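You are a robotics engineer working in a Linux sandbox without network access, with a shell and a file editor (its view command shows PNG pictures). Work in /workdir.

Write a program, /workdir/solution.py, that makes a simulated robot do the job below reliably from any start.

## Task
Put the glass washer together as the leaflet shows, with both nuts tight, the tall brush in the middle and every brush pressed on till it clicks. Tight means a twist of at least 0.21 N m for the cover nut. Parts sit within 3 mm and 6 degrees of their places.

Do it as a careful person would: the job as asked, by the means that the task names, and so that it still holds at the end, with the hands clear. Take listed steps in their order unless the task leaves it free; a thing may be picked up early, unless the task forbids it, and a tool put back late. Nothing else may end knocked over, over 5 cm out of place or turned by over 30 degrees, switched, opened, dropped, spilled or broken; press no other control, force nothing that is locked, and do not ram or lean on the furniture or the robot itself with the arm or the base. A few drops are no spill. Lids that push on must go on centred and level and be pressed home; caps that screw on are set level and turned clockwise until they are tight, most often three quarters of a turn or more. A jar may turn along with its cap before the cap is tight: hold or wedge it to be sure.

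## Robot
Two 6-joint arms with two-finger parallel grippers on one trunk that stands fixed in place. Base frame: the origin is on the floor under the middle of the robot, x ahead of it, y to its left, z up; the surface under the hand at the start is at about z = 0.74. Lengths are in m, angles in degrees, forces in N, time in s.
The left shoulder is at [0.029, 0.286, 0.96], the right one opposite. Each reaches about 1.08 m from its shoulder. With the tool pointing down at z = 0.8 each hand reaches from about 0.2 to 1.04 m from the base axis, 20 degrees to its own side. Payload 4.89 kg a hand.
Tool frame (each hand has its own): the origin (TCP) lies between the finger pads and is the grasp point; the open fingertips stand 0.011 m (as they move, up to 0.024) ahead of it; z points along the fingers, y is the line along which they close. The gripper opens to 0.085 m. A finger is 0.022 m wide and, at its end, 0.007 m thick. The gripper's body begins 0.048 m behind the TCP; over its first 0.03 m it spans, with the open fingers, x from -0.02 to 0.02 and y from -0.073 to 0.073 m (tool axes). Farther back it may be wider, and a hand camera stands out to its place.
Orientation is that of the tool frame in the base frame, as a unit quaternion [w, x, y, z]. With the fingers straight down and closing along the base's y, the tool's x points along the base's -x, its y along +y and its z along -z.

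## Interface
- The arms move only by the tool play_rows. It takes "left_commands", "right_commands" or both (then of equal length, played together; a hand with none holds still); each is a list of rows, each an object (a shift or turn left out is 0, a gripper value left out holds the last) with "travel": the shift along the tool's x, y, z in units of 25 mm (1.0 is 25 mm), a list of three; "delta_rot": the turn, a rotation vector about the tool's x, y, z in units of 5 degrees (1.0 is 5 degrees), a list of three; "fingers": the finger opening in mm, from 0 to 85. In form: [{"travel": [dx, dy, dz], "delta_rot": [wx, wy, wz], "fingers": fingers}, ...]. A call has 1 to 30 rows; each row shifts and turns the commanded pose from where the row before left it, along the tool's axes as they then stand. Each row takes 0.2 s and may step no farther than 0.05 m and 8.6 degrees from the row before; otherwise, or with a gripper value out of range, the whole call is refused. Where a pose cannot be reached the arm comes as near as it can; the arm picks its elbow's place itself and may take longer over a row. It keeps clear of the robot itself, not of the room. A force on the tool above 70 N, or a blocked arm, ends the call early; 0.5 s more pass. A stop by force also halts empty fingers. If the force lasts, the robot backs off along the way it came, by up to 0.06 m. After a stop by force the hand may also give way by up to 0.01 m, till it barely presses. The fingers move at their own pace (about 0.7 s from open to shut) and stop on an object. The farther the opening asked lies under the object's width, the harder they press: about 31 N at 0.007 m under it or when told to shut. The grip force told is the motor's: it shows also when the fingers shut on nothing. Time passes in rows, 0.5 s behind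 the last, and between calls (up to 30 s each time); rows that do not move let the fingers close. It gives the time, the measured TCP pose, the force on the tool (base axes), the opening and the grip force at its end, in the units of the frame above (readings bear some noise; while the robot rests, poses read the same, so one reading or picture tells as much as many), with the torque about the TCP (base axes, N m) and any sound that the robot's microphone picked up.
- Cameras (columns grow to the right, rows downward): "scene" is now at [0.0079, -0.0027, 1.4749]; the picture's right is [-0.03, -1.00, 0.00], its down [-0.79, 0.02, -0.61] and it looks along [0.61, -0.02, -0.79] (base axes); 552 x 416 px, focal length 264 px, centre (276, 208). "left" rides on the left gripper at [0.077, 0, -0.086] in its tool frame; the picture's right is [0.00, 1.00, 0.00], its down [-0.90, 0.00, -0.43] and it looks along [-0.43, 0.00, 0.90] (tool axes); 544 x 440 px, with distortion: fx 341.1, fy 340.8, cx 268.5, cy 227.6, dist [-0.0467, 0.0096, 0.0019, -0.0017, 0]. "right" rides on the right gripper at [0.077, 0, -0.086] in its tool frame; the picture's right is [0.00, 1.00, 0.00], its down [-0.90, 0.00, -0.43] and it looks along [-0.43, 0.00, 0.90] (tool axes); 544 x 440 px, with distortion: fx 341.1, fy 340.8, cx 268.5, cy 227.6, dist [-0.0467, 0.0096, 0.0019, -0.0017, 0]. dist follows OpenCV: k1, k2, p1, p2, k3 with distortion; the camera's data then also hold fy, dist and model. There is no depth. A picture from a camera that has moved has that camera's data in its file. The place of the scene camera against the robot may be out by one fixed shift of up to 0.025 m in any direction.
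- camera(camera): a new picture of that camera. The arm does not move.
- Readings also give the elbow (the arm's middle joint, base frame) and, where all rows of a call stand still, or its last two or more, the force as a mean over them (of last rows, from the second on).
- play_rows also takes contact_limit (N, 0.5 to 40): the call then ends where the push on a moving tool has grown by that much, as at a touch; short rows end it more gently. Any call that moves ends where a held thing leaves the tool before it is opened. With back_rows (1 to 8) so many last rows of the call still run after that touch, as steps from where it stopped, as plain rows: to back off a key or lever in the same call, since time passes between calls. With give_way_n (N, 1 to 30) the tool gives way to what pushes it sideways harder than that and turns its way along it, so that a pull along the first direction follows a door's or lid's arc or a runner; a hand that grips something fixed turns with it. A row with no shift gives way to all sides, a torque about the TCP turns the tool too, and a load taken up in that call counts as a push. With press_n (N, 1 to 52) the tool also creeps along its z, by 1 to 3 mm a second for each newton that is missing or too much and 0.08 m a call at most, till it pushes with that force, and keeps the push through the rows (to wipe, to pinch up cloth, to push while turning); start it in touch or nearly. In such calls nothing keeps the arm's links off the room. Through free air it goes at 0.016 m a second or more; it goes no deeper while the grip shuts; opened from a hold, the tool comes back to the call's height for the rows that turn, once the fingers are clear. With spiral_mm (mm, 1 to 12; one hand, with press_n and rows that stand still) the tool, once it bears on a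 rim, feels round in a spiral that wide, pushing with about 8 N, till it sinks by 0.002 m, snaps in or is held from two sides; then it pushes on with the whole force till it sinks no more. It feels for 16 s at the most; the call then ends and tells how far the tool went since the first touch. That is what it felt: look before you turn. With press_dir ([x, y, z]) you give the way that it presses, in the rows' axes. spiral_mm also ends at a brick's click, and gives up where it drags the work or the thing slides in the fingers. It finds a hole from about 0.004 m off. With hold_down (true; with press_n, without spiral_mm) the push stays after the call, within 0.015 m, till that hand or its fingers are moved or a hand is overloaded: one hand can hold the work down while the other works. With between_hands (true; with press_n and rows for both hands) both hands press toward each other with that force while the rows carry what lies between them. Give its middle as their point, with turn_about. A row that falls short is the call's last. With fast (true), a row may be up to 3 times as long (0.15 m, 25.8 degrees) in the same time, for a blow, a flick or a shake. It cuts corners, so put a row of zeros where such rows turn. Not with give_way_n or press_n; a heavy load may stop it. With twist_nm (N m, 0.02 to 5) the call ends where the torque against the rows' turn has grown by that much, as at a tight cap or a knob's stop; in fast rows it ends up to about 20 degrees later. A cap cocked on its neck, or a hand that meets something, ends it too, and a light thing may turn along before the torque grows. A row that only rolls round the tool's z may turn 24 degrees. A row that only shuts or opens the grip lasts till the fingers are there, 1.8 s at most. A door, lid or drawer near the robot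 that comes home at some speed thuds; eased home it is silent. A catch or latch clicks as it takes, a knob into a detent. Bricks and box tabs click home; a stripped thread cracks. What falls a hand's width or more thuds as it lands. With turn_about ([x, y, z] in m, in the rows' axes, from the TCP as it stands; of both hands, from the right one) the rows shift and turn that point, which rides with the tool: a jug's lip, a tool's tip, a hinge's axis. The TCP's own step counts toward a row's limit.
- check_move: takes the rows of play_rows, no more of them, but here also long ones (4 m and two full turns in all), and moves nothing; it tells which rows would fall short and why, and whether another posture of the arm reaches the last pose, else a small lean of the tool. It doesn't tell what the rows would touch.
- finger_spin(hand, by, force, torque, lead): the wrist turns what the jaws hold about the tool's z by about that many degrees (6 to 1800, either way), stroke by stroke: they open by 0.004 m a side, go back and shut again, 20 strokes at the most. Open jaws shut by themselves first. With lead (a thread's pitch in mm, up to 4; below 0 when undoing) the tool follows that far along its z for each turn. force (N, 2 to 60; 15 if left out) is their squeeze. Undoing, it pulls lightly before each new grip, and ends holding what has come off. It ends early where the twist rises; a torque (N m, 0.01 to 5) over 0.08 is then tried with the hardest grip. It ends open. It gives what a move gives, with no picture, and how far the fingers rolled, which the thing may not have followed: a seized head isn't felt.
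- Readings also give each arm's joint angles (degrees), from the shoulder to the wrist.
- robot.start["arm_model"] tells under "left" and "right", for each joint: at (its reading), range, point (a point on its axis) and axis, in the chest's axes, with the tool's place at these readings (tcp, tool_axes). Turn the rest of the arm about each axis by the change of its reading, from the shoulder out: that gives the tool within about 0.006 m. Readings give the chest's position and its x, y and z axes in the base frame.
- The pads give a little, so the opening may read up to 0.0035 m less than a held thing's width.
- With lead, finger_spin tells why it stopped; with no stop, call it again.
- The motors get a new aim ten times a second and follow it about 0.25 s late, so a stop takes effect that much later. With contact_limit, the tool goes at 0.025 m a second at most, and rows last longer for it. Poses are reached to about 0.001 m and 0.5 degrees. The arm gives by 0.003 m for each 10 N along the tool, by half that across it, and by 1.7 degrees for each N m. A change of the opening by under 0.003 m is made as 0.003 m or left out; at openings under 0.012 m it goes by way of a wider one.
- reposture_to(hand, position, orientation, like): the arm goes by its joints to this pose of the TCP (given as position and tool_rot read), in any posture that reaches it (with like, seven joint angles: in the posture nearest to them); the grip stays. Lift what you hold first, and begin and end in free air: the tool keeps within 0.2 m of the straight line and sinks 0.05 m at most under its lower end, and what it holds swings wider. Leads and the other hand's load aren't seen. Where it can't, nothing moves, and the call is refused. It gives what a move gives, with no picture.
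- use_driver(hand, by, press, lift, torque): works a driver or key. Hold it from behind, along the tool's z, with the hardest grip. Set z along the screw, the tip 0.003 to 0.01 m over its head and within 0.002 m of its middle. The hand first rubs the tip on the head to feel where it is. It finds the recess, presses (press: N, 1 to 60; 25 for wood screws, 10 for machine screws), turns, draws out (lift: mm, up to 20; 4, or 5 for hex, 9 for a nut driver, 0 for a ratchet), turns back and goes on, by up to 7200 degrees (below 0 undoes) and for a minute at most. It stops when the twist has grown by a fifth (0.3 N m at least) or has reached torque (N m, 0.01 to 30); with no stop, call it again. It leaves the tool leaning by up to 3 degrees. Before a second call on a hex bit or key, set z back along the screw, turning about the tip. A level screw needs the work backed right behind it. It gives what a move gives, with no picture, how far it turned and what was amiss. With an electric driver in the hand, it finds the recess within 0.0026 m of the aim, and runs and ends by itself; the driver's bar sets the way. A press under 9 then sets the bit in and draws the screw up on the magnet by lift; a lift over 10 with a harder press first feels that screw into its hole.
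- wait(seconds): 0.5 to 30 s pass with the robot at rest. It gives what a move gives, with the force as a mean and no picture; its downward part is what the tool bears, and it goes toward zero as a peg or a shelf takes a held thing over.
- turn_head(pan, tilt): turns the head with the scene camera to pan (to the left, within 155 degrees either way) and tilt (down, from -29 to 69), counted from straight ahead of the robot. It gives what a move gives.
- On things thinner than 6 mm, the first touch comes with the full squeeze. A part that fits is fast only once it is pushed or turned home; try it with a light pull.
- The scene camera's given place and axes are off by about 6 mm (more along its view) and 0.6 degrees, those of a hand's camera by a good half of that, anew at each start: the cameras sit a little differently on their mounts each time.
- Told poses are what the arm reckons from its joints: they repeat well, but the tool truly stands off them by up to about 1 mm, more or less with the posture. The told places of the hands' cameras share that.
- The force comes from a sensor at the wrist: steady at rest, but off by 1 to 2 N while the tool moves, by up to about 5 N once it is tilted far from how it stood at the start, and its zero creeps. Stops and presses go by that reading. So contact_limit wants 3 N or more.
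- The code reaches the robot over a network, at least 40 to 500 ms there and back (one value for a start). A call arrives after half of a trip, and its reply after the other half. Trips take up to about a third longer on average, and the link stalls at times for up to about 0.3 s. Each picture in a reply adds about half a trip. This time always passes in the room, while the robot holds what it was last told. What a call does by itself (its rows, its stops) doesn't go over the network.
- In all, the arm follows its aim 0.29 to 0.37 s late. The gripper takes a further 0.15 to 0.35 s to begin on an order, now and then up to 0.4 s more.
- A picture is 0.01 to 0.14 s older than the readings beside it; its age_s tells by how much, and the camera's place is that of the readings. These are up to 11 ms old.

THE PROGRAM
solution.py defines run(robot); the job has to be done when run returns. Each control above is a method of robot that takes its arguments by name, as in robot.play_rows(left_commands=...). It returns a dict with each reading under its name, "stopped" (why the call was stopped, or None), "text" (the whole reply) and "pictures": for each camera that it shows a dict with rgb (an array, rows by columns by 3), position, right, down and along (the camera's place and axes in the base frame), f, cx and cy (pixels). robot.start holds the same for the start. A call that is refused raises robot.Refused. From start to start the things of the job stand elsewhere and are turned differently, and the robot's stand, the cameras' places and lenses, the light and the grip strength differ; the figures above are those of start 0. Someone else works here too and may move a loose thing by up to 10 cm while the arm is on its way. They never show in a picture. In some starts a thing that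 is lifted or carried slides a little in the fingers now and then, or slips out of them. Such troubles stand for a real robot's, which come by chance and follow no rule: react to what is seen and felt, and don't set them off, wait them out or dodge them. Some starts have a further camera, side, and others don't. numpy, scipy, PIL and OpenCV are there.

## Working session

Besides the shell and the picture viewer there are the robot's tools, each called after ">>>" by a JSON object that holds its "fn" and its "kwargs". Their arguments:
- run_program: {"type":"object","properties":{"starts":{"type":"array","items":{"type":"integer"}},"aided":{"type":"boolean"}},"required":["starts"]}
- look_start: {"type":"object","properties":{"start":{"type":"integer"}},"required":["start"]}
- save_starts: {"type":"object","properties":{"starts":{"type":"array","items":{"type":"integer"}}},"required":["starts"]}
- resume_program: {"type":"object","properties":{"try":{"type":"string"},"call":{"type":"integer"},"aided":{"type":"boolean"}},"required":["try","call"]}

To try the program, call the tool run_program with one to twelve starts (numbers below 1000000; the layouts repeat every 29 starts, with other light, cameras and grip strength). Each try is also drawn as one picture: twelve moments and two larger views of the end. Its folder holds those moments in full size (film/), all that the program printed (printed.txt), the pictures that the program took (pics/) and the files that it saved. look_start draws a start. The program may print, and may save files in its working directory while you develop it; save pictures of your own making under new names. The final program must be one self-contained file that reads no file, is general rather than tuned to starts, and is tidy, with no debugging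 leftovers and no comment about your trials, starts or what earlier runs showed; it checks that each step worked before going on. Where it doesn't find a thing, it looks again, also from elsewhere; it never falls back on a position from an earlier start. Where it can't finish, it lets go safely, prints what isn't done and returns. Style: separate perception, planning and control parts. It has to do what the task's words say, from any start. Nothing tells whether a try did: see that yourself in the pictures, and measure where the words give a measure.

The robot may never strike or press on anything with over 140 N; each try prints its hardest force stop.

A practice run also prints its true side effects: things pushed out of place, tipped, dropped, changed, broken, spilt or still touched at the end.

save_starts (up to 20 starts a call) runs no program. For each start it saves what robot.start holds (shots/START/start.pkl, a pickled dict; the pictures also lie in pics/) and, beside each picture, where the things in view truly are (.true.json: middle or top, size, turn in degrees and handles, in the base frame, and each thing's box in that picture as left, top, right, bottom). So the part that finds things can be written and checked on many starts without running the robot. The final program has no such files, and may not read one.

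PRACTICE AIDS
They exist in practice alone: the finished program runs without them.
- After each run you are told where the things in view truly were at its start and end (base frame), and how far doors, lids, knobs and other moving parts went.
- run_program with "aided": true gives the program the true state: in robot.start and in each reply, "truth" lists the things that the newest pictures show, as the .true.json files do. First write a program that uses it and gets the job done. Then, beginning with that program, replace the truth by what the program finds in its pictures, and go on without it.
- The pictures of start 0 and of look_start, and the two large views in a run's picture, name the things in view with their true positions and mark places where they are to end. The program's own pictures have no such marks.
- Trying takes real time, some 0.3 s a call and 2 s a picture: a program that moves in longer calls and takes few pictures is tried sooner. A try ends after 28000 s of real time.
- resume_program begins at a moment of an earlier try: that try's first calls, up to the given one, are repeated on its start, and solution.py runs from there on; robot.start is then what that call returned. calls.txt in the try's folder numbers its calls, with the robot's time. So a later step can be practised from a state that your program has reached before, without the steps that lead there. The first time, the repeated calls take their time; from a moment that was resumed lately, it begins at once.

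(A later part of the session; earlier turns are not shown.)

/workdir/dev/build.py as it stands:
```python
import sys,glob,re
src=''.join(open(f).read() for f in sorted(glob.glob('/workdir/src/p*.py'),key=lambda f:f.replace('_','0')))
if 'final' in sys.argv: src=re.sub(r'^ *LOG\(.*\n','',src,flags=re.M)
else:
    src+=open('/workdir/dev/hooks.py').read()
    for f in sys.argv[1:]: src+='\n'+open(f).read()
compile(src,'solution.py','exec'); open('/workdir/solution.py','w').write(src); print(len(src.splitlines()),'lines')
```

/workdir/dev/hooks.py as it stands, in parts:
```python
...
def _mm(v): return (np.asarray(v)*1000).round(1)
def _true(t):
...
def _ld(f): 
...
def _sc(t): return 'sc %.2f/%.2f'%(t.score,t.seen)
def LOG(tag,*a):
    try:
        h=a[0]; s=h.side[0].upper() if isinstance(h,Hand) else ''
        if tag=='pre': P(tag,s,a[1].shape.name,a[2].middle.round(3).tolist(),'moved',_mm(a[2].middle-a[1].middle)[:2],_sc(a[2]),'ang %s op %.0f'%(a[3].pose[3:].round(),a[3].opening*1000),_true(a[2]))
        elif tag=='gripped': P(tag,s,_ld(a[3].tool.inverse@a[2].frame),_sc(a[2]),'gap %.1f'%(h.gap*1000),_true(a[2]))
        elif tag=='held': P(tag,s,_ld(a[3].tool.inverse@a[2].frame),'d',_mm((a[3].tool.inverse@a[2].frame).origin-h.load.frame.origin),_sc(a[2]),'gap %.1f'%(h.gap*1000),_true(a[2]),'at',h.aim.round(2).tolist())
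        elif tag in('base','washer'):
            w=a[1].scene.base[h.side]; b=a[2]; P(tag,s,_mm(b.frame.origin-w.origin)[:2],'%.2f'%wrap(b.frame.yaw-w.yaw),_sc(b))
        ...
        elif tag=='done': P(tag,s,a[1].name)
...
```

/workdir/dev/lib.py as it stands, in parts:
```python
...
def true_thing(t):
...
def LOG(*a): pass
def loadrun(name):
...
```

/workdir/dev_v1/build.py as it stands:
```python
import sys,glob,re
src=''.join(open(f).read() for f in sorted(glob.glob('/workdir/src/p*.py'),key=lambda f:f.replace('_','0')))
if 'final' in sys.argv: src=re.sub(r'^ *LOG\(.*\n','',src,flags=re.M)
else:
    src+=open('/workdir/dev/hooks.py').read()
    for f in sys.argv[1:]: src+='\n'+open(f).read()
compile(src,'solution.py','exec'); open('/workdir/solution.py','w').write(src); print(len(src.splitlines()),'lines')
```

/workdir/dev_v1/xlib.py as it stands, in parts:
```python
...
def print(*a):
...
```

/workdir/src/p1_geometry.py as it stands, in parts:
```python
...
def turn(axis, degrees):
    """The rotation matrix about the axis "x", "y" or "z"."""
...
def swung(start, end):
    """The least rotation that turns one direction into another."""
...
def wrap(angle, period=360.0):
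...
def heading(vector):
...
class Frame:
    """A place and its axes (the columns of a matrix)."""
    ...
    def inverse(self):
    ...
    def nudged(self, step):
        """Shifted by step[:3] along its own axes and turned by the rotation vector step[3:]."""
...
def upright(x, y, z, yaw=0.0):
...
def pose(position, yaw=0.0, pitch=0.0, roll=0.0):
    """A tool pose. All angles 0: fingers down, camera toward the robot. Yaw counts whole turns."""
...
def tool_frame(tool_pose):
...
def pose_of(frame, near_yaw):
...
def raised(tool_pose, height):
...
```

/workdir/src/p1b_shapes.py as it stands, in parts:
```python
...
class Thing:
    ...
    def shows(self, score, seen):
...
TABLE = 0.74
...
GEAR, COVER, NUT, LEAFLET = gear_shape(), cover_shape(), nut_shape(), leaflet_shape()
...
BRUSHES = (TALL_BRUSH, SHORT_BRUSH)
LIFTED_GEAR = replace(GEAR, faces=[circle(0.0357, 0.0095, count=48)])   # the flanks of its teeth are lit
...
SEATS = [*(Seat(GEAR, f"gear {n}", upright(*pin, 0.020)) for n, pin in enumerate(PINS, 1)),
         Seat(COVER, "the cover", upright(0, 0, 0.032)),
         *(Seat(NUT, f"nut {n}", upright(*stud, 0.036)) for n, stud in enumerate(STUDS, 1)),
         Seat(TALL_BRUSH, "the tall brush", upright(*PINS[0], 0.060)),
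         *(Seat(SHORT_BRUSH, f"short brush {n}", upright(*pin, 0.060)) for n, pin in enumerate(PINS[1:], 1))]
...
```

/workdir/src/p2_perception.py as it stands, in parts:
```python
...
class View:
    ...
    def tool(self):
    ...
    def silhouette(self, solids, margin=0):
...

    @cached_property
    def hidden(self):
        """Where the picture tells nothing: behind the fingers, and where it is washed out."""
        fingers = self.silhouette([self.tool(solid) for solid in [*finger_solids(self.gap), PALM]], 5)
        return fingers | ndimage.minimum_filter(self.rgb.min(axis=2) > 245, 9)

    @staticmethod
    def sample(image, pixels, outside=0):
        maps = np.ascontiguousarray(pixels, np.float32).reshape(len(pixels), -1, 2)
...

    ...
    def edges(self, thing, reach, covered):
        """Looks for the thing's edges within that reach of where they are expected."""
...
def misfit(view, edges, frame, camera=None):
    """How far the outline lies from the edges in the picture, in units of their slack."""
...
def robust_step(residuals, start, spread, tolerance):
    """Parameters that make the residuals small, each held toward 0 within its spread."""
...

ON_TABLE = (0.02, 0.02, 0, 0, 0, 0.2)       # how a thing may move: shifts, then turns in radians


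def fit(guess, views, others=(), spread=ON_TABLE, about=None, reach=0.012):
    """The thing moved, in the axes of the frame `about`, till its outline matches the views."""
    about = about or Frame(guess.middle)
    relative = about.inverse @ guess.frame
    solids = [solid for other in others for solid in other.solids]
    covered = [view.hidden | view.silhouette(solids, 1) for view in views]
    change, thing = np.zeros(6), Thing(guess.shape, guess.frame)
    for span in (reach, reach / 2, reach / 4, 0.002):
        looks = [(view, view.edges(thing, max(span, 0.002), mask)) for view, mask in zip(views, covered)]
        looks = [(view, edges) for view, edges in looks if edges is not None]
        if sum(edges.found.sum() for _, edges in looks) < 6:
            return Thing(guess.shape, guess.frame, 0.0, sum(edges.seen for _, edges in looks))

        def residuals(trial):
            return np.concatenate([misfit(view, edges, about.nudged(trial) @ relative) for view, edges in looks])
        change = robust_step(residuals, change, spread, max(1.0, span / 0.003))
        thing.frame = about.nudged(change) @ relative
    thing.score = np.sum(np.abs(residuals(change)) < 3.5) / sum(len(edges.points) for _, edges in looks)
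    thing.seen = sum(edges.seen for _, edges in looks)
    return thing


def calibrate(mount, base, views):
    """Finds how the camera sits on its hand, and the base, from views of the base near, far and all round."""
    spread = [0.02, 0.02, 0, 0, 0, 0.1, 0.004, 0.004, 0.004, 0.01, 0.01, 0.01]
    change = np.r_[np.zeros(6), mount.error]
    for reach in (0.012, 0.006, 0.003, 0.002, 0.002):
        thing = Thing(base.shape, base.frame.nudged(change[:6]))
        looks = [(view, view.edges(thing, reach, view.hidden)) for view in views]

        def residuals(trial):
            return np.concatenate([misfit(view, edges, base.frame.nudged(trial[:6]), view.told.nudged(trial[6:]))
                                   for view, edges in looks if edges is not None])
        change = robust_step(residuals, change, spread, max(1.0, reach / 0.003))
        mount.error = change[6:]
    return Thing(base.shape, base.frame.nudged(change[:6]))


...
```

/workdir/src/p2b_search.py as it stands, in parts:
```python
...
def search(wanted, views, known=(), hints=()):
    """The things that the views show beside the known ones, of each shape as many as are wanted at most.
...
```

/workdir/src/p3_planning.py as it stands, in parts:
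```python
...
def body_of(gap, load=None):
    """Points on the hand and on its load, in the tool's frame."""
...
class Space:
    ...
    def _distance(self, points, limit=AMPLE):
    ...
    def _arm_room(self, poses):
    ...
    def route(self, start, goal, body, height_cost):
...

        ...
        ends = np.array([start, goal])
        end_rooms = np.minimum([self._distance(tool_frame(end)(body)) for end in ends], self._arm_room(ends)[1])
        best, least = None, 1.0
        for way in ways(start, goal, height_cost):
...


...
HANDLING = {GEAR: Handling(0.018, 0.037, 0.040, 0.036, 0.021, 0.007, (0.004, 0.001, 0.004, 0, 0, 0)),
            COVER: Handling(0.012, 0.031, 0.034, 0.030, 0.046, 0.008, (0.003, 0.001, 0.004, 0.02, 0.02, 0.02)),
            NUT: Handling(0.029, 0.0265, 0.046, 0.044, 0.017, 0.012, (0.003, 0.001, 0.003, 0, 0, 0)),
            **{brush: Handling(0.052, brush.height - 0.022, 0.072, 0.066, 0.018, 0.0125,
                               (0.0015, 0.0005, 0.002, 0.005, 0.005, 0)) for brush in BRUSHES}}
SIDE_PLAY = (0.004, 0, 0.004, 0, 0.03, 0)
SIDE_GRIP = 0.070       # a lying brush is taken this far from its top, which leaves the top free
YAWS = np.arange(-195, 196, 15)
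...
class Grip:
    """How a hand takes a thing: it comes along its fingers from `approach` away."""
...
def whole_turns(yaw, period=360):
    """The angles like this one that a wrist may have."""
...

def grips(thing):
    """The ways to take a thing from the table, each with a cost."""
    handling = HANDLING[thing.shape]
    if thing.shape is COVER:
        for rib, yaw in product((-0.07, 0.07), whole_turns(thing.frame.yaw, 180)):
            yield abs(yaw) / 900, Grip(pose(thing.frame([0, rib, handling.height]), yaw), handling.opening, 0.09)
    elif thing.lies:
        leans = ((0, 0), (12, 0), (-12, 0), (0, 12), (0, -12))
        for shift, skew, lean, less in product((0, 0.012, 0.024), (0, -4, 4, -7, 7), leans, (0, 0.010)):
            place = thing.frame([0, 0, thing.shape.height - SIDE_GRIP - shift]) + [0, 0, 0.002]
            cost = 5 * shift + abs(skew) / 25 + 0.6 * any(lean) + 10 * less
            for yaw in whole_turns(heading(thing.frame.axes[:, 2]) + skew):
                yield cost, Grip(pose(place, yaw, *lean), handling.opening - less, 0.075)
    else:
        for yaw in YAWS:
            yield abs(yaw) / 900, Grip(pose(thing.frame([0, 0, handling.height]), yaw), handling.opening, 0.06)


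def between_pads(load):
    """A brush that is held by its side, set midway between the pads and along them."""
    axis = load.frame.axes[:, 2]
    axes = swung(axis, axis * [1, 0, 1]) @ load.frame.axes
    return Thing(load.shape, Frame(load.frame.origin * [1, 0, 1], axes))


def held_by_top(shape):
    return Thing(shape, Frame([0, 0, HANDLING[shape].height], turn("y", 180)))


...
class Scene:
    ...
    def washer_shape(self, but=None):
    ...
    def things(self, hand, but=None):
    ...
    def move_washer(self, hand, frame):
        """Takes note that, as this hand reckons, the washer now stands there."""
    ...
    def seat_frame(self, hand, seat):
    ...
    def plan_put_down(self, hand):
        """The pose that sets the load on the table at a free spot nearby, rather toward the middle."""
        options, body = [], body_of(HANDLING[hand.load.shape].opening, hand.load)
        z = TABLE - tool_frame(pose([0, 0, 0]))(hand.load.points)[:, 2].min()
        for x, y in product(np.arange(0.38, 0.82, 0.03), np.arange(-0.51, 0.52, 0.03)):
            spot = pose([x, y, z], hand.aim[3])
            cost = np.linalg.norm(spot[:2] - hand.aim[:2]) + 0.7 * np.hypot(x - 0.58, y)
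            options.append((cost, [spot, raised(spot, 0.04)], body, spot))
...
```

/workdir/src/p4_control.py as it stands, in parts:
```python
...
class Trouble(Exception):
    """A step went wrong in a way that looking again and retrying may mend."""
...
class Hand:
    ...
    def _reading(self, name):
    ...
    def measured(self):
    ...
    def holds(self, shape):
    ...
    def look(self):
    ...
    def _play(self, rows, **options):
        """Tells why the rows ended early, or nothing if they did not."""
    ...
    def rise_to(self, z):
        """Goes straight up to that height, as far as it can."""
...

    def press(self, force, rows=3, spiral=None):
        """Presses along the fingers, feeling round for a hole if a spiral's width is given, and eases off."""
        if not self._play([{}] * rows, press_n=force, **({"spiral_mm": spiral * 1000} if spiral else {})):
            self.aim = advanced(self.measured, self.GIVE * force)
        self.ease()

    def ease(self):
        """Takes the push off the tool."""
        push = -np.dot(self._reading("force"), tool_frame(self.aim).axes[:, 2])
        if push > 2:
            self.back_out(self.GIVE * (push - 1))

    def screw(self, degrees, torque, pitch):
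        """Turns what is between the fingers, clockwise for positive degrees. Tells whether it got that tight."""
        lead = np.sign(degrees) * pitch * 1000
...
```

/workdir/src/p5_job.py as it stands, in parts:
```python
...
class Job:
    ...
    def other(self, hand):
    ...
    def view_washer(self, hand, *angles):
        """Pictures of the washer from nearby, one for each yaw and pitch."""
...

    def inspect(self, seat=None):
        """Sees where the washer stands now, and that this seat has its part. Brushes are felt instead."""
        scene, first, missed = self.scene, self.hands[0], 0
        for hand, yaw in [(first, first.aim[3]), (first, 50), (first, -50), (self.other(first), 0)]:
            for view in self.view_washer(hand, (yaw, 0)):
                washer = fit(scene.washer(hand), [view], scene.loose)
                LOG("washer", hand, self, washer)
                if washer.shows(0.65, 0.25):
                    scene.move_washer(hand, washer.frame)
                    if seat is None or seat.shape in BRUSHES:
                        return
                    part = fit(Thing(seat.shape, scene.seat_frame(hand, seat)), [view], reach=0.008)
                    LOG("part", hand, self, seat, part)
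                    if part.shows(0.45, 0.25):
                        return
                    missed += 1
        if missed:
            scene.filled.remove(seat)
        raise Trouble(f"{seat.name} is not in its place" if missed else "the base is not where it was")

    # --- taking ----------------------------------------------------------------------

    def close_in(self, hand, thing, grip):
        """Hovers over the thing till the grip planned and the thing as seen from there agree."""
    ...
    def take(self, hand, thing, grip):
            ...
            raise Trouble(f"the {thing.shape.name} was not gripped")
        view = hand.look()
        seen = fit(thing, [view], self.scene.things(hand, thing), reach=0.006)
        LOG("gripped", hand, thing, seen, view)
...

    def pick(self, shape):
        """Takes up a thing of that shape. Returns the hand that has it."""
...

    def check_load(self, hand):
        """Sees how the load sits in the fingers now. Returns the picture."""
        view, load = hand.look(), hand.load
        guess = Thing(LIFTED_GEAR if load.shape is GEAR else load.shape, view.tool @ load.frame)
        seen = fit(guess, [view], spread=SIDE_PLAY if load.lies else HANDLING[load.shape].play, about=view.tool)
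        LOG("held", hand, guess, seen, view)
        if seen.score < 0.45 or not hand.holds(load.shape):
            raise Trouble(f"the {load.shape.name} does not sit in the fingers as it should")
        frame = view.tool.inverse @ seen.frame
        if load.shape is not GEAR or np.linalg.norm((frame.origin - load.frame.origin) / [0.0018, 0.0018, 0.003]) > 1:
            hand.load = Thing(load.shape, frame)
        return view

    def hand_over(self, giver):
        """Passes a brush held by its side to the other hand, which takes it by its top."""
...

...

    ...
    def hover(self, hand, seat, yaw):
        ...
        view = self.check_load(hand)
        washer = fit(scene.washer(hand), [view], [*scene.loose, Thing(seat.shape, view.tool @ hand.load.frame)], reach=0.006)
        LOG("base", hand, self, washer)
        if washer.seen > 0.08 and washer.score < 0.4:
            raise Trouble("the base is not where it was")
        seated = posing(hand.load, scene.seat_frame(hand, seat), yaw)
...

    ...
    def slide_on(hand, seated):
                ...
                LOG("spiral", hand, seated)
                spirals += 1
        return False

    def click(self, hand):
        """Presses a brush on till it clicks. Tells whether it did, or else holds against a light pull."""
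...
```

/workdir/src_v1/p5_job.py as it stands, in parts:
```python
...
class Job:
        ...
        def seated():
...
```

View /tmp/s.png

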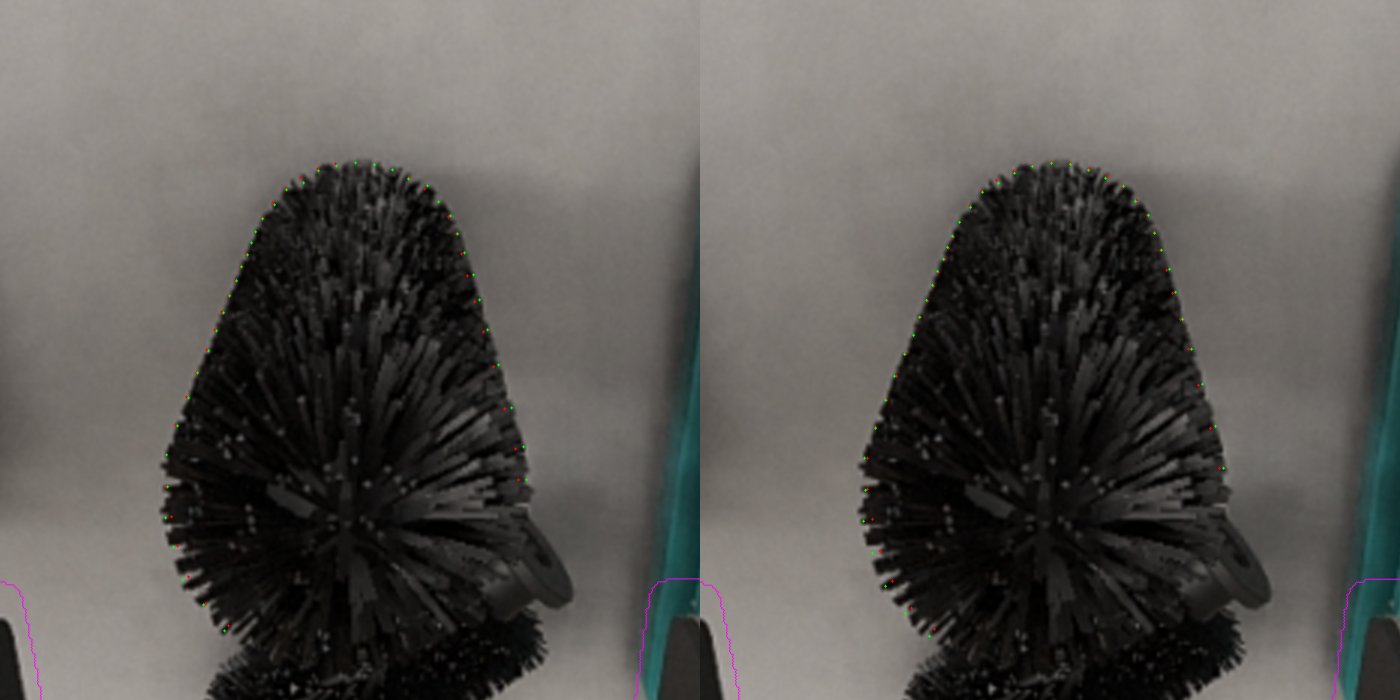

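```bash
cd /workdir && cat > /tmp/b.py <<'E'
exec(open('/workdir/dev/lib.py').read())
import re
R=[]
for f in sorted(glob.glob('runs/018_*')):
    d=loadrun(f.split('/')[1]); log=open(f+'/log.txt').read().splitlines()
    cal={}; filled=[]; t0=None
    names={s.name:s for s in SEATS}
    ev=[]
    for i,l in enumerate(log):
        m=re.search(r'calibrated (\w) sc \S+ \[(.*?)\] (\S+)',l)
        if m: cal[m[1]]=(np.array(eval(m[2])),float(m[3]))
        m=re.search(r'p(\d+)\] washer (\w)',l)
        if m:
            nxt=[re.search(r'done \w (.*)',x) for x in log[i:] if ' done ' in x or 'TROUBLE' in x][:1]
            fl=filled+([names[nxt[0][1]]] if nxt and nxt[0] and ' stock ' not in log[i-1] else [])
            ev.append((int(m[1]),m[2],fl))
        m=re.search(r'done \w (.*)',l)
        if m: filled=filled+[names[m[1]]]
    tb=None; out=[]
    for p,s,fl in ev:
        v=d['V'][p]; q=[t for t in v.truth if t['name']=='glass washer base']
        if not q: continue
        c=np.array(q[0]['centre'][:2]); tb=c if tb is None else tb
        o,y=cal[s]; yb=d['base'][v.side].yaw; y=yb+wrap(y-yb,90)
        w=Thing(washer_shape(*fl),upright(*(o[:2]+c-tb),TABLE,y))
        oth=[true_thing(t) for t in v.truth if t['name']!='glass washer base' and np.abs(np.array(t['centre'][:2])-c).max()>0.1]
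        t=fit(w,[v],oth,reach=0.003); e=(t.frame.origin-w.frame.origin)*1000
        er=v.tool.axes.T@e
        R.append((len(fl),t.seen,t.score,er[0],er[1],wrap(t.frame.yaw-y),pose_of(v.tool,0)[3]))
        if f.endswith('start12'): out.append('%d%s %.2f (%.1f,%.1f) y%d'%(len(fl),s,t.seen,e[0],e[1],pose_of(v.tool,0)[3]))
    if out: print(out)
R=np.array(R)
for lo,hi in((0,5),(6,8),(9,10),(11,13)):
    r=R[(R[:,0]>=lo)&(R[:,0]<=hi)]; print(lo,hi,len(r),'seen',r[:,1].mean().round(2),r[:,1].min().round(2),'score min',np.sort(r[:,2])[:3],'mean',r[:,3:6].mean(0),'sd',r[:,3:6].std(0),'max',np.abs(r[:,3:6]).max(0))
E
python /tmp/b.py
```

```text
['1R 0.95 (0.3,-0.2) y0', '2R 0.96 (0.1,-0.1) y29', '3R 0.87 (0.0,-0.0) y30', '4L 0.93 (-0.0,0.0) y-14', '5L 0.84 (-0.1,-0.2) y-14', '6L 0.38 (0.2,1.1) y6', '6L 0.36 (0.1,1.6) y0', '7R 0.36 (1.1,0.4) y-60', '7R 0.50 (0.7,1.1) y44', '8L 0.35 (1.2,0.5) y-60', '8L 0.35 (0.9,2.1) y15', '9L 0.22 (0.8,2.8) y0', '9L 0.39 (0.5,1.1) y50', '10L 0.29 (0.8,3.1) y-14', '11L 0.29 (0.8,1.5) y29', '12R 0.23 (0.8,1.8) y30', '12R 0.33 (0.6,0.2) y49', '13R 0.17 (0.6,2.2) y-14', '13R 0.29 (0.6,0.4) y49']
0 5 72 seen 0.89 0.76 score min [0.9741 0.9758 0.976 ] mean [-0.1709  0.0446 -0.0033] sd [0.1696 0.1636 0.045 ] max [0.6968 0.443  0.1079]
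6 8 76 seen 0.39 0.29 score min [0.7724 0.814  0.8621] mean [-0.1789  0.0255 -0.0888] sd [0.4686 0.7876 0.1777] max [1.41   1.7582 0.4418]
9 10 31 seen 0.29 0.2 score min [0.96   0.9659 0.9756] mean [-0.3372  0.1342 -0.0594] sd [0.4635 0.9245 0.2091] max [1.1751 3.1739 0.4964]
11 13 82 seen 0.25 0.14 score min [0.7763 0.7794 0.7794] mean [-0.2311  0.0656 -0.1351] sd [0.517  0.6183 0.2211] max [1.6004 2.2665 0.5266]
```

```bash
cd /workdir && python - <<'E'
s=open('/tmp/b.py').read()
s=s.replace("w=Thing(washer_shape(*fl),","sh=washer_shape(*fl); sh=replace(sh,faces=sh.faces[:1],screens=(*sh.screens,*sh.faces[1:])); w=Thing(sh,")
s=s.replace("t=fit(w,[v],oth,reach=0.003);","t=fit(w,[v],oth,reach=0.003,spread=(0.0003,0.0003,0,0,0,0.003));")
open('/tmp/c.py','w').write(s)
E
python /tmp/c.py
```

```text
['1R 0.95 (0.3,-0.2) y0', '2R 0.96 (0.1,-0.1) y29', '3R 0.87 (0.0,-0.0) y30', '4L 0.93 (-0.0,0.0) y-14', '5L 0.84 (-0.1,-0.1) y-14', '6L 0.26 (0.3,0.0) y6', '6L 0.26 (0.3,0.1) y0', '7R 0.26 (0.0,0.2) y-60', '7R 0.46 (0.7,0.2) y44', '8L 0.30 (0.6,0.4) y-60', '8L 0.26 (1.1,0.3) y15', '9L 0.26 (1.1,0.3) y0', '9L 0.47 (0.6,0.8) y50', '10L 0.25 (1.1,0.3) y-14', '11L 0.28 (0.9,0.4) y29', '12R 0.28 (1.0,0.4) y30', '12R 0.46 (0.5,0.1) y49', '13R 0.24 (0.7,0.2) y-14', '13R 0.47 (0.5,0.3) y49']
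0 5 72 seen 0.89 0.76 score min [0.9739 0.9758 0.976 ] mean [-0.165   0.0433 -0.0032] sd [0.1632 0.1572 0.0398] max [0.6665 0.4258 0.0983]
6 8 76 seen 0.31 0.24 score min [0.5897 0.9487 0.9556] mean [-0.1098  0.0138 -0.1008] sd [0.4281 0.2375 0.1704] max [1.1326 0.7471 0.4861]
9 10 31 seen 0.33 0.25 score min [0.9783 1.     1.    ] mean [-0.3256  0.021  -0.0851] sd [0.4707 0.3031 0.1378] max [1.0737 0.8054 0.3629]
11 13 82 seen 0.36 0.24 score min [0.9583 0.9778 0.9787] mean [-0.2162  0.0293 -0.1195] sd [0.475  0.3708 0.1575] max [1.0288 0.8772 0.3802]
```

```bash
cd /workdir && cp -r src src_v2 && python - <<'E'
import re
def sub(f,a,b,n=1):
    s=open(f).read(); assert s.count(a)>=1,(f,a); assert n==0 or s.count(a)==n,(f,a,s.count(a)); open(f,'w').write(s.replace(a,b))
P='src/p2_perception.py'
s=open(P).read()
old=s[s.index("ON_TABLE = "):s.index("def calibrate(")]
new='''ON_TABLE = (0.02, 0.02, 0, 0, 0, 0.2)       # how a thing may move: shifts, then turns in radians
NEAR = 0.003


def settle(guess, views, covered, spread, about, reach):
    """The thing moved, in the axes of the frame `about`, till its outline matches edges within that reach."""
    relative = about.inverse @ guess.frame
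    change, thing = np.zeros(6), Thing(guess.shape, guess.frame)
    for span in (reach, reach / 2, reach / 4, 0.002):
        looks = [(view, view.edges(thing, max(span, 0.002), mask)) for view, mask in zip(views, covered)]
        looks = [(view, edges) for view, edges in looks if edges is not None]
        if sum(edges.found.sum() for _, edges in looks) < 6:
            return Thing(guess.shape, guess.frame, 0.0, sum(edges.seen for _, edges in looks))

        def residuals(trial):
            return np.concatenate([misfit(view, edges, about.nudged(trial) @ relative) for view, edges in looks])
        change = robust_step(residuals, change, spread, max(1.0, span / NEAR))
        thing.frame = about.nudged(change) @ relative
    thing.score = np.sum(np.abs(residuals(change)) < 3.5) / sum(len(edges.points) for _, edges in looks)
    thing.seen = sum(edges.seen for _, edges in looks)
    return thing


def fit(guess, views, others=(), spread=ON_TABLE, about=None, reach=0.012):
    """The thing as the views show it. Edges near the guess are tried first: a far one may be another's."""
    if about is None and guess.shape.round and abs(guess.frame.axes[2, 2]) > 0.9:
        spread = (*spread[:5], 0)
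    solids = [solid for other in others for solid in other.solids]
    covered = [view.hidden | view.silhouette(solids, 1) for view in views]
    about = about or Frame(guess.middle)
    near = settle(guess, views, covered, spread, about, NEAR)
    if near.score > 0.9 or reach <= NEAR:
        return near
    return max(near, settle(guess, views, covered, spread, about, reach), key=lambda thing: thing.score)


def fit_washer(guess, view, others):
    """The cover has some play, so the outline of the base itself has the last word."""
    whole, shape = fit(guess, [view], others), guess.shape
    bare = replace(shape, faces=shape.faces[:1], screens=(*shape.screens, *shape.faces[1:]))
    base = fit(Thing(bare, whole.frame), [view], others, (0.001, 0.001, 0, 0, 0, 0.005), reach=NEAR)
    return replace(whole, frame=base.frame)


'''
open(P,'w').write(s.replace(old,new))
sub(P,"max(1.0, reach / 0.003))","max(1.0, reach / NEAR))")

S='src/p1b_shapes.py'
sub(S,'''    @cached_property
    def height(self):
        return max(solid[:, 2].max() for solid in self.solids)
''','''    @cached_property
    def height(self):
        return max(solid[:, 2].max() for solid in self.solids)

    @property
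    def round(self):
        return self.paint not in ("teal", "paper")
''')

L='src/p3_planning.py'
s=open(L).read()
old=s[s.index("def grips(thing):"):s.index("def held_by_top(")]
new='''def grips(thing):
    """The ways to take a thing from the table, each with a cost. Leaning serves where room or reach is short."""
    handling = HANDLING[thing.shape]
    if thing.lies:
        leans = ((0, 0), (12, 0), (-12, 0), (0, 12), (0, -12))
        for shift, skew, lean, less in product((0, 0.012, 0.024), (0, -4, 4, -7, 7), leans, (0, 0.010)):
            place = thing.frame([0, 0, thing.shape.height - SIDE_GRIP - shift]) + [0, 0, 0.002]
            cost = 5 * shift + abs(skew) / 25 + 0.6 * any(lean) + 10 * less
            for yaw in whole_turns(heading(thing.frame.axes[:, 2]) + skew):
                yield cost, Grip(pose(place, yaw, *lean), handling.opening - less, 0.075)
        return
    ribs, yaws = ((-0.07, 0.07), whole_turns(thing.frame.yaw, 180)) if thing.shape is COVER else ([0], YAWS)
    for rib, yaw, pitch in product(ribs, yaws, (0, -10, 10, -18, 18)):
        place = thing.frame([0, rib, handling.height + abs(pitch) / 8000])
        approach = 0.09 if thing.shape is COVER else 0.06
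        yield abs(yaw) / 900 + abs(pitch) / 40, Grip(pose(place, yaw, pitch), handling.opening, approach)


def between_pads(load):
    """A brush shifted till its axis passes midway between the pads."""
    foot, axis = load.frame.origin, load.frame.axes[:, 2]
    nearest = foot - axis * np.dot(foot, axis)
    return Thing(load.shape, Frame(foot - nearest * [0, 1, 0], load.frame.axes))


'''
open(L,'w').write(s.replace(old,new))
sub(L,'''        end_rooms = np.minimum([self._distance(tool_frame(end)(body)) for end in ends], self._arm_room(ends)[1])
''','''        reached, arm_rooms = self._arm_room(ends)
        if not reached[1]:
            return None
        end_rooms = np.minimum([self._distance(tool_frame(end)(body)) for end in ends], arm_rooms)
''')
sub(L,'''        options, body = [], body_of(HANDLING[hand.load.shape].opening, hand.load)
        z = TABLE - tool_frame(pose([0, 0, 0]))(hand.load.points)[:, 2].min()
        for x, y in product(np.arange(0.38, 0.82, 0.03), np.arange(-0.51, 0.52, 0.03)):
            spot = pose([x, y, z], hand.aim[3])
''','''        load, yaw, options = hand.load, hand.aim[3], []
        body = body_of(HANDLING[load.shape].opening, load)
        axes = tool_frame(pose([0, 0, 0], yaw)).axes
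        axis = axes @ load.frame.axes[:, 2]
        axes = swung(axis, axis * ([1, 1, 0] if load.lies else [0, 0, 1])) @ axes
        z = TABLE - (load.points @ axes[2]).min()
        for x, y in product(np.arange(0.38, 0.82, 0.03), np.arange(-0.51, 0.52, 0.03)):
            spot = pose_of(Frame([x, y, z], axes), yaw)
''')

C='src/p4_control.py'
s=open(C).read()
old=s[s.index("    def press("):s.index("    def screw(")]
new='''    def press(self, force, rows=3, spiral=None):
        """Presses straight down, feeling round for a hole if a spiral's width is given, and eases off."""
        options = {"spiral_mm": spiral * 1000} if spiral else {}
        if not self._play([{}] * rows, press_n=force, press_dir=(-tool_frame(self.aim).axes[2]).tolist(), **options):
            self.aim = raised(self.measured, -self.GIVE * force)
        self.ease()

    def ease(self):
        """Takes the downward push off the tool."""
        push = self._reading("force")[2]
        if push > 2:
            self.rise_to(self.aim[2] + self.GIVE * (push - 1))

'''
open(C,'w').write(s.replace(old,new))

J='src/p5_job.py'
s=open(J).read()
old=s[s.index("    def inspect("):s.index("    # --- taking ---")]
new='''    def inspect(self, seat=None):
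        """Sees where the washer stands now, and that this seat has its part. Brushes are felt instead."""
        scene, first, missed = self.scene, self.hands[0], 0
        for hand, near in [(first, first.aim[3]), (first, 50), (first, -50), (self.other(first), 0)]:
            across_corner = near + wrap(scene.base[hand.side].yaw + 45 - near, 90)
            for view in self.view_washer(hand, (across_corner, 0)):
                washer = fit_washer(scene.washer(hand), view, scene.loose)
                LOG("washer", hand, self, washer)
                if washer.shows(0.8, 0.15):
                    scene.move_washer(hand, washer.frame)
                    if seat is None or seat.shape in BRUSHES:
                        return
                    place = scene.seat_frame(hand, seat)
                    part = fit(Thing(seat.shape, place), [view], reach=0.008)
                    LOG("part", hand, self, seat, part)
                    if part.shows(0.45, 0.25) and np.linalg.norm(part.frame.origin - place.origin) < 0.008:
                        return
                    missed += 1
        if missed:
            scene.filled.remove(seat)
        raise Trouble(f"{seat.name} is not in its place" if missed else "the base is not where it was")

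'''
s=s.replace(old,new)
old=s[s.index("        view = hand.look()\n        seen = fit(thing, [view], self.scene.things(hand, thing), reach=0.006)"):s.index("    def pick(")]
new='''        if thing.shape in BRUSHES:
            hand.load = between_pads(Thing(thing.shape, tool_frame(hand.measured).inverse @ thing.frame))
        else:
            view = hand.look()
            seen = fit(thing, [view], self.scene.things(hand, thing), reach=0.006)
            LOG("gripped", hand, thing, seen, view)
            if seen.score < 0.45:
                raise Trouble(f"the {thing.shape.name} is not between the fingers as it should be")
            hand.load = Thing(thing.shape, view.tool.inverse @ seen.frame)
        self.scene.loose.remove(thing)

'''
s=s.replace(old,new)
old=s[s.index("    def check_load("):s.index("    def hand_over(")]
new='''    def check_load(self, hand):
        """Sees how the load sits in the fingers now. Returns the picture."""
        view, load = hand.look(), hand.load
        seen = fit_load(load, view, SIDE_PLAY if load.lies else HANDLING[load.shape].play)
        LOG("held", hand, load, seen, view)
        if seen.score < 0.45 or not hand.holds(load.shape):
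            raise Trouble(f"the {load.shape.name} does not sit in the fingers as it should")
        if load.shape is not GEAR or np.linalg.norm((seen.frame.origin - load.frame.origin) / [1.8, 1.8, 3]) > 0.001:
            hand.load = seen
        if (load.frame.inverse @ seen.frame).tilt > 9:
            raise Trouble(f"the {load.shape.name} has swung round between the pads")
        return view

'''
s=s.replace(old,new)
open(J,'w').write(s)
sub(J,'''        washer = fit(scene.washer(hand), [view], [*scene.loose, Thing(seat.shape, view.tool @ hand.load.frame)], reach=0.006)
        LOG("base", hand, self, washer)
        if washer.seen > 0.08 and washer.score < 0.4:
''','''        washer = fit(scene.washer(hand), [view], [*scene.loose, Thing(seat.shape, view.tool @ hand.load.frame)])
        LOG("base", hand, self, washer)
        shift = np.linalg.norm(washer.frame.origin - scene.base[hand.side].origin)
        if washer.seen > 0.1 and (washer.score < 0.4 or (washer.score > 0.85 and shift > 0.005)):
''')
sub(J,'''                spirals += 1
''','''                spirals += 1
                if np.linalg.norm(hand.measured[:2] - seated[:2]) > 0.007:
                    return False
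''')
sub(P,'''def calibrate(''','''def fit_load(load, view, play):
    """The thing in the fingers, in the tool's frame. A brush may have swung about the line between the pads."""
    shape = LIFTED_GEAR if load.shape is GEAR else load.shape
    fits = []
    for swing in (0, -12, 12, -24, 24, -36, 36, -48, 48) if load.shape in BRUSHES else [0]:
        guess = Thing(shape, view.tool @ Frame([0, 0, 0], turn("y", swing)) @ load.frame)
        fits.append((fit(guess, [view], spread=play, about=view.tool), 0.15 if swing else 0.0))
    best = max(fits, key=lambda pair: pair[0].score - pair[1])[0]
    return replace(best, shape=load.shape, frame=view.tool.inverse @ best.frame)


def calibrate(''')
sub('dev/hooks.py',"""elif tag=='held': P(tag,s,_ld(a[3].tool.inverse@a[2].frame),'d',_mm((a[3].tool.inverse@a[2].frame).origin-h.load.frame.origin),_sc(a[2]),'gap %.1f'%(h.gap*1000),_true(a[2]),""","""elif tag=='held': P(tag,s,_ld(a[2].frame),'d',_mm(a[2].frame.origin-h.load.frame.origin),_sc(a[2]),'gap %.1f'%(h.gap*1000),_true(Thing(a[2].shape,a[3].tool@a[2].frame)),""")
E
cat > dev/t_held2.py <<'E'
exec(open('/workdir/dev/lib.py').read())
import re
rows=[]
for f in sorted(glob.glob('runs/%s_*'%sys.argv[1])):
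    d=loadrun(f.split('/')[1])
    for p,v in enumerate(d['V']):
        if v.load is None or v.load.shape not in BRUSHES: continue
        t=fit_load(v.load,v,SIDE_PLAY if v.load.lies else HANDLING[v.load.shape].play)
        w=Thing(t.shape,v.tool@t.frame); q=min((q for q in v.truth if q['name']==t.shape.name),key=lambda q:np.linalg.norm(w.middle-q['centre']),default=None)
        if q is None: continue
        e=(np.array(q['centre'])-w.middle)*1000; sw=(v.load.frame.inverse@t.frame).tilt
        rows.append((v.load.lies,t.score,np.linalg.norm(e),abs(q['tilt']-w.frame.tilt)))
        if sw>5 or t.score<0.6 or np.linalg.norm(e)>5 or rows[-1][3]>4: print(f[-8:],p,'side' if v.load.lies else 'top','sc %.2f'%t.score,'swing %.0f'%sw,'tilt %.0f true %s'%(w.frame.tilt,q['tilt']),e.round(1))
R=np.array(rows,float)
for k in(0,1): r=R[R[:,0]==k]; print(k,len(r),np.percentile(r[:,1],[0,10,50]),np.percentile(r[:,2],[50,90,100]),np.percentile(r[:,3],[50,90,100]))
E
python dev/t_held2.py 018
```

```text
_start11 86 side sc 0.83 swing 5 tilt 39 true 45 [ 0.5  2.5 -2.7]
_start11 91 side sc 0.74 swing 0 tilt 45 true 45 [ 0.6  4.7 -3. ]
_start11 107 side sc 0.86 swing 10 tilt 55 true 51 [ 0.8  4.8 -3.2]
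_start12 80 side sc 0.65 swing 0 tilt 45 true 45 [-1.5  4.   2.8]
_start12 86 side sc 0.64 swing 1 tilt 44 true 45 [ 1.1 -5.9 -2.6]
_start14 86 side sc 1.00 swing 30 tilt 76 true 78 [ 0.   2.1 -0.7]
_start14 110 side sc 0.96 swing 32 tilt 77 true 77 [ 0.6  1.4 -0.1]
_start15 128 top sc 0.81 swing 0 tilt 0 true 1 [ 2.4 -0.3 -5.3]
_start18 100 top sc 0.69 swing 0 tilt 0 true 0 [ 1.   1.  -5.2]
_start19 76 top sc 0.59 swing 0 tilt 0 true 0 [-0.2  0.4 -0.6]
_start19 80 top sc 0.66 swing 0 tilt 0 true 0 [-0.5 -0.4  5.2]
8_start3 71 side sc 0.79 swing 46 tilt 1 true 46 [ 0.3 15.9 -6.2]
8_start3 72 top sc 0.43 swing 1 tilt 1 true 7 [-1.4  0.3 -2.9]
8_start3 90 side sc 0.59 swing 1 tilt 45 true 46 [1.1 7.4 3.2]
8_start3 91 top sc 0.81 swing 1 tilt 1 true 7 [ 1.6  1.4 -2.3]
0 51 [0.4324 0.6571 0.8056] [1.7035 3.0821 5.8041] [0.6148 0.8886 6.1616]
1 50 [0.5862 0.7705 0.8765] [ 1.5716  5.1301 17.0499] [ 0.8141  2.161  44.693 ]
```

```bash
cd /workdir && grep -n "def fit_load\|def fit_washer\|def settle\|press_dir\|across_corner" src/* | cut -c1-140; sed -i 's/if (load.frame.inverse @ seen.frame).tilt > 9:/if (load.frame.inverse @ seen.frame).tilt > 11:/' src/p5_job.py; python dev/build.py; cat dev/t_plan.py
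```

```text
src/p2_perception.py:218:def settle(guess, views, covered, spread, about, reach):
src/p2_perception.py:250:def fit_washer(guess, view, others):
src/p2_perception.py:258:def fit_load(load, view, play):
src/p4_control.py:156:        if not self._play([{}] * rows, press_n=force, press_dir=(-tool_frame(self.aim).axes[2]).tolist(), **options):
src/p5_job.py:121:            across_corner = near + wrap(scene.base[hand.side].yaw + 45 - near, 90)
src/p5_job.py:122:            for view in self.view_washer(hand, (across_corner, 0)):
1754 lines
exec(open('/workdir/dev/lib.py').read())
L=pickle.load(open('dev/layouts.pkl','rb'))
class R: pass
for k in ([int(a) for a in sys.argv[1:]] or range(29)):
    r=R(); r.start=pickle.load(open(f'shots/{k}/start.pkl','rb')); j=Job(r); S=j.scene
    T=[true_thing(t) for t in L[k]]; B=[t for t in T if t.shape is BASE][0]
    S.loose=[t for t in T if t is not B]; S.base={s:B.frame for s in SIDES}
    home=lambda h:pose([0.40,0.62*SIDES[h.side],1.10])
    out=[]; t0=time.time()
    def go(h,goal,gap,tag):
        t=time.time(); w=S.plan_route(h,j.other(h),goal,gap); t=time.time()-t
        if w is None: out.append('NOWAY '+tag)
        elif h.load:
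            low=min(max((tool_frame(p)(h.load.points[::5]))[:,2].min() for p in w)-TABLE,1)
            if low>0.125: out.append('%s high %.0f'%(tag,low*1000))
        if t>4: out.append('%s %.0fs'%(tag,t))
        h.aim=goal
    for seat0 in SEATS:
        sh=seat0.shape
        for h in j.hands: h.aim=home(h); h.load=None
        if not any(t.shape is sh for t in S.loose): S.filled.append([s for s in SEATS if s.shape is sh and s not in S.filled][0]); continue
        plan=S.plan_pick(j.hands,sh)
        if plan is None: out.append('FAIL '+sh.name); S.loose.remove([t for t in S.loose if t.shape is sh][0]); S.filled.append([s for s in SEATS if s.shape is sh and s not in S.filled][0]); continue
        t,h,g=plan; go(h,g.above,g.opening,'to '+sh.name)
        room=S.space(h,t).room(g.way,body_of(g.opening)); h.load=Thing(sh,tool_frame(g.pose).inverse@t.frame); S.loose.remove(t); h.aim=raised(g.pose,0.025)
        if room<0.008 or g.pose[4:].any() or t.middle[1]*SIDES[h.side]<-0.1: out.append('%s:%s(%.2f,%.2f) %s r%.0f'%(sh.name,h.side[0],*t.middle[:2],g.pose[3:].round(),room*1000))
        if S.plan_put_down(h) is None: out.append('NOPUT '+sh.name)
        if t.lies:
            o=j.other(h); h.load=between_pads(h.load); gv=S.plan_handover(h,o)
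            if gv is None: out.append('NOHANDOVER')
            else:
                if gv[2]>0.83: out.append('ho z %.2f'%gv[2])
                go(h,gv,0.052,'give'); tk=taking_pose(o.side,Thing(sh,tool_frame(gv)@h.load.frame)); go(o,advanced(tk,-0.08),0.08,'take')
                o.aim=tk; o.load=held_by_top(sh); h.load=None; h.aim=advanced(gv,-0.08); go(h,home(h),0.08,'park')
                h=o
        pl=S.plan_placing(h,h.load,h.aim[3])[0]
        if pl is None: out.append('NOPLACE '+sh.name); S.filled.append([s for s in SEATS if s.shape is sh and s not in S.filled][0]); continue
        seat,yaw=pl; go(h,raised(posing(h.load,S.seat_frame(h,seat),yaw),HANDLING[sh].entry+0.015),HANDLING[sh].width,'put '+seat.name)
        S.filled.append(seat)
        if sh is NUT:
            p=S.plan_tightening([h,j.other(h)],seat)
            if p is None or p[0] is not h or p[1][3]!=15: out.append('tighten %s'%(p and (p[0] is h,p[1][3]),))
    print(k,'%.0fs'%(time.time()-t0),' | '.join(out),flush=True)
```

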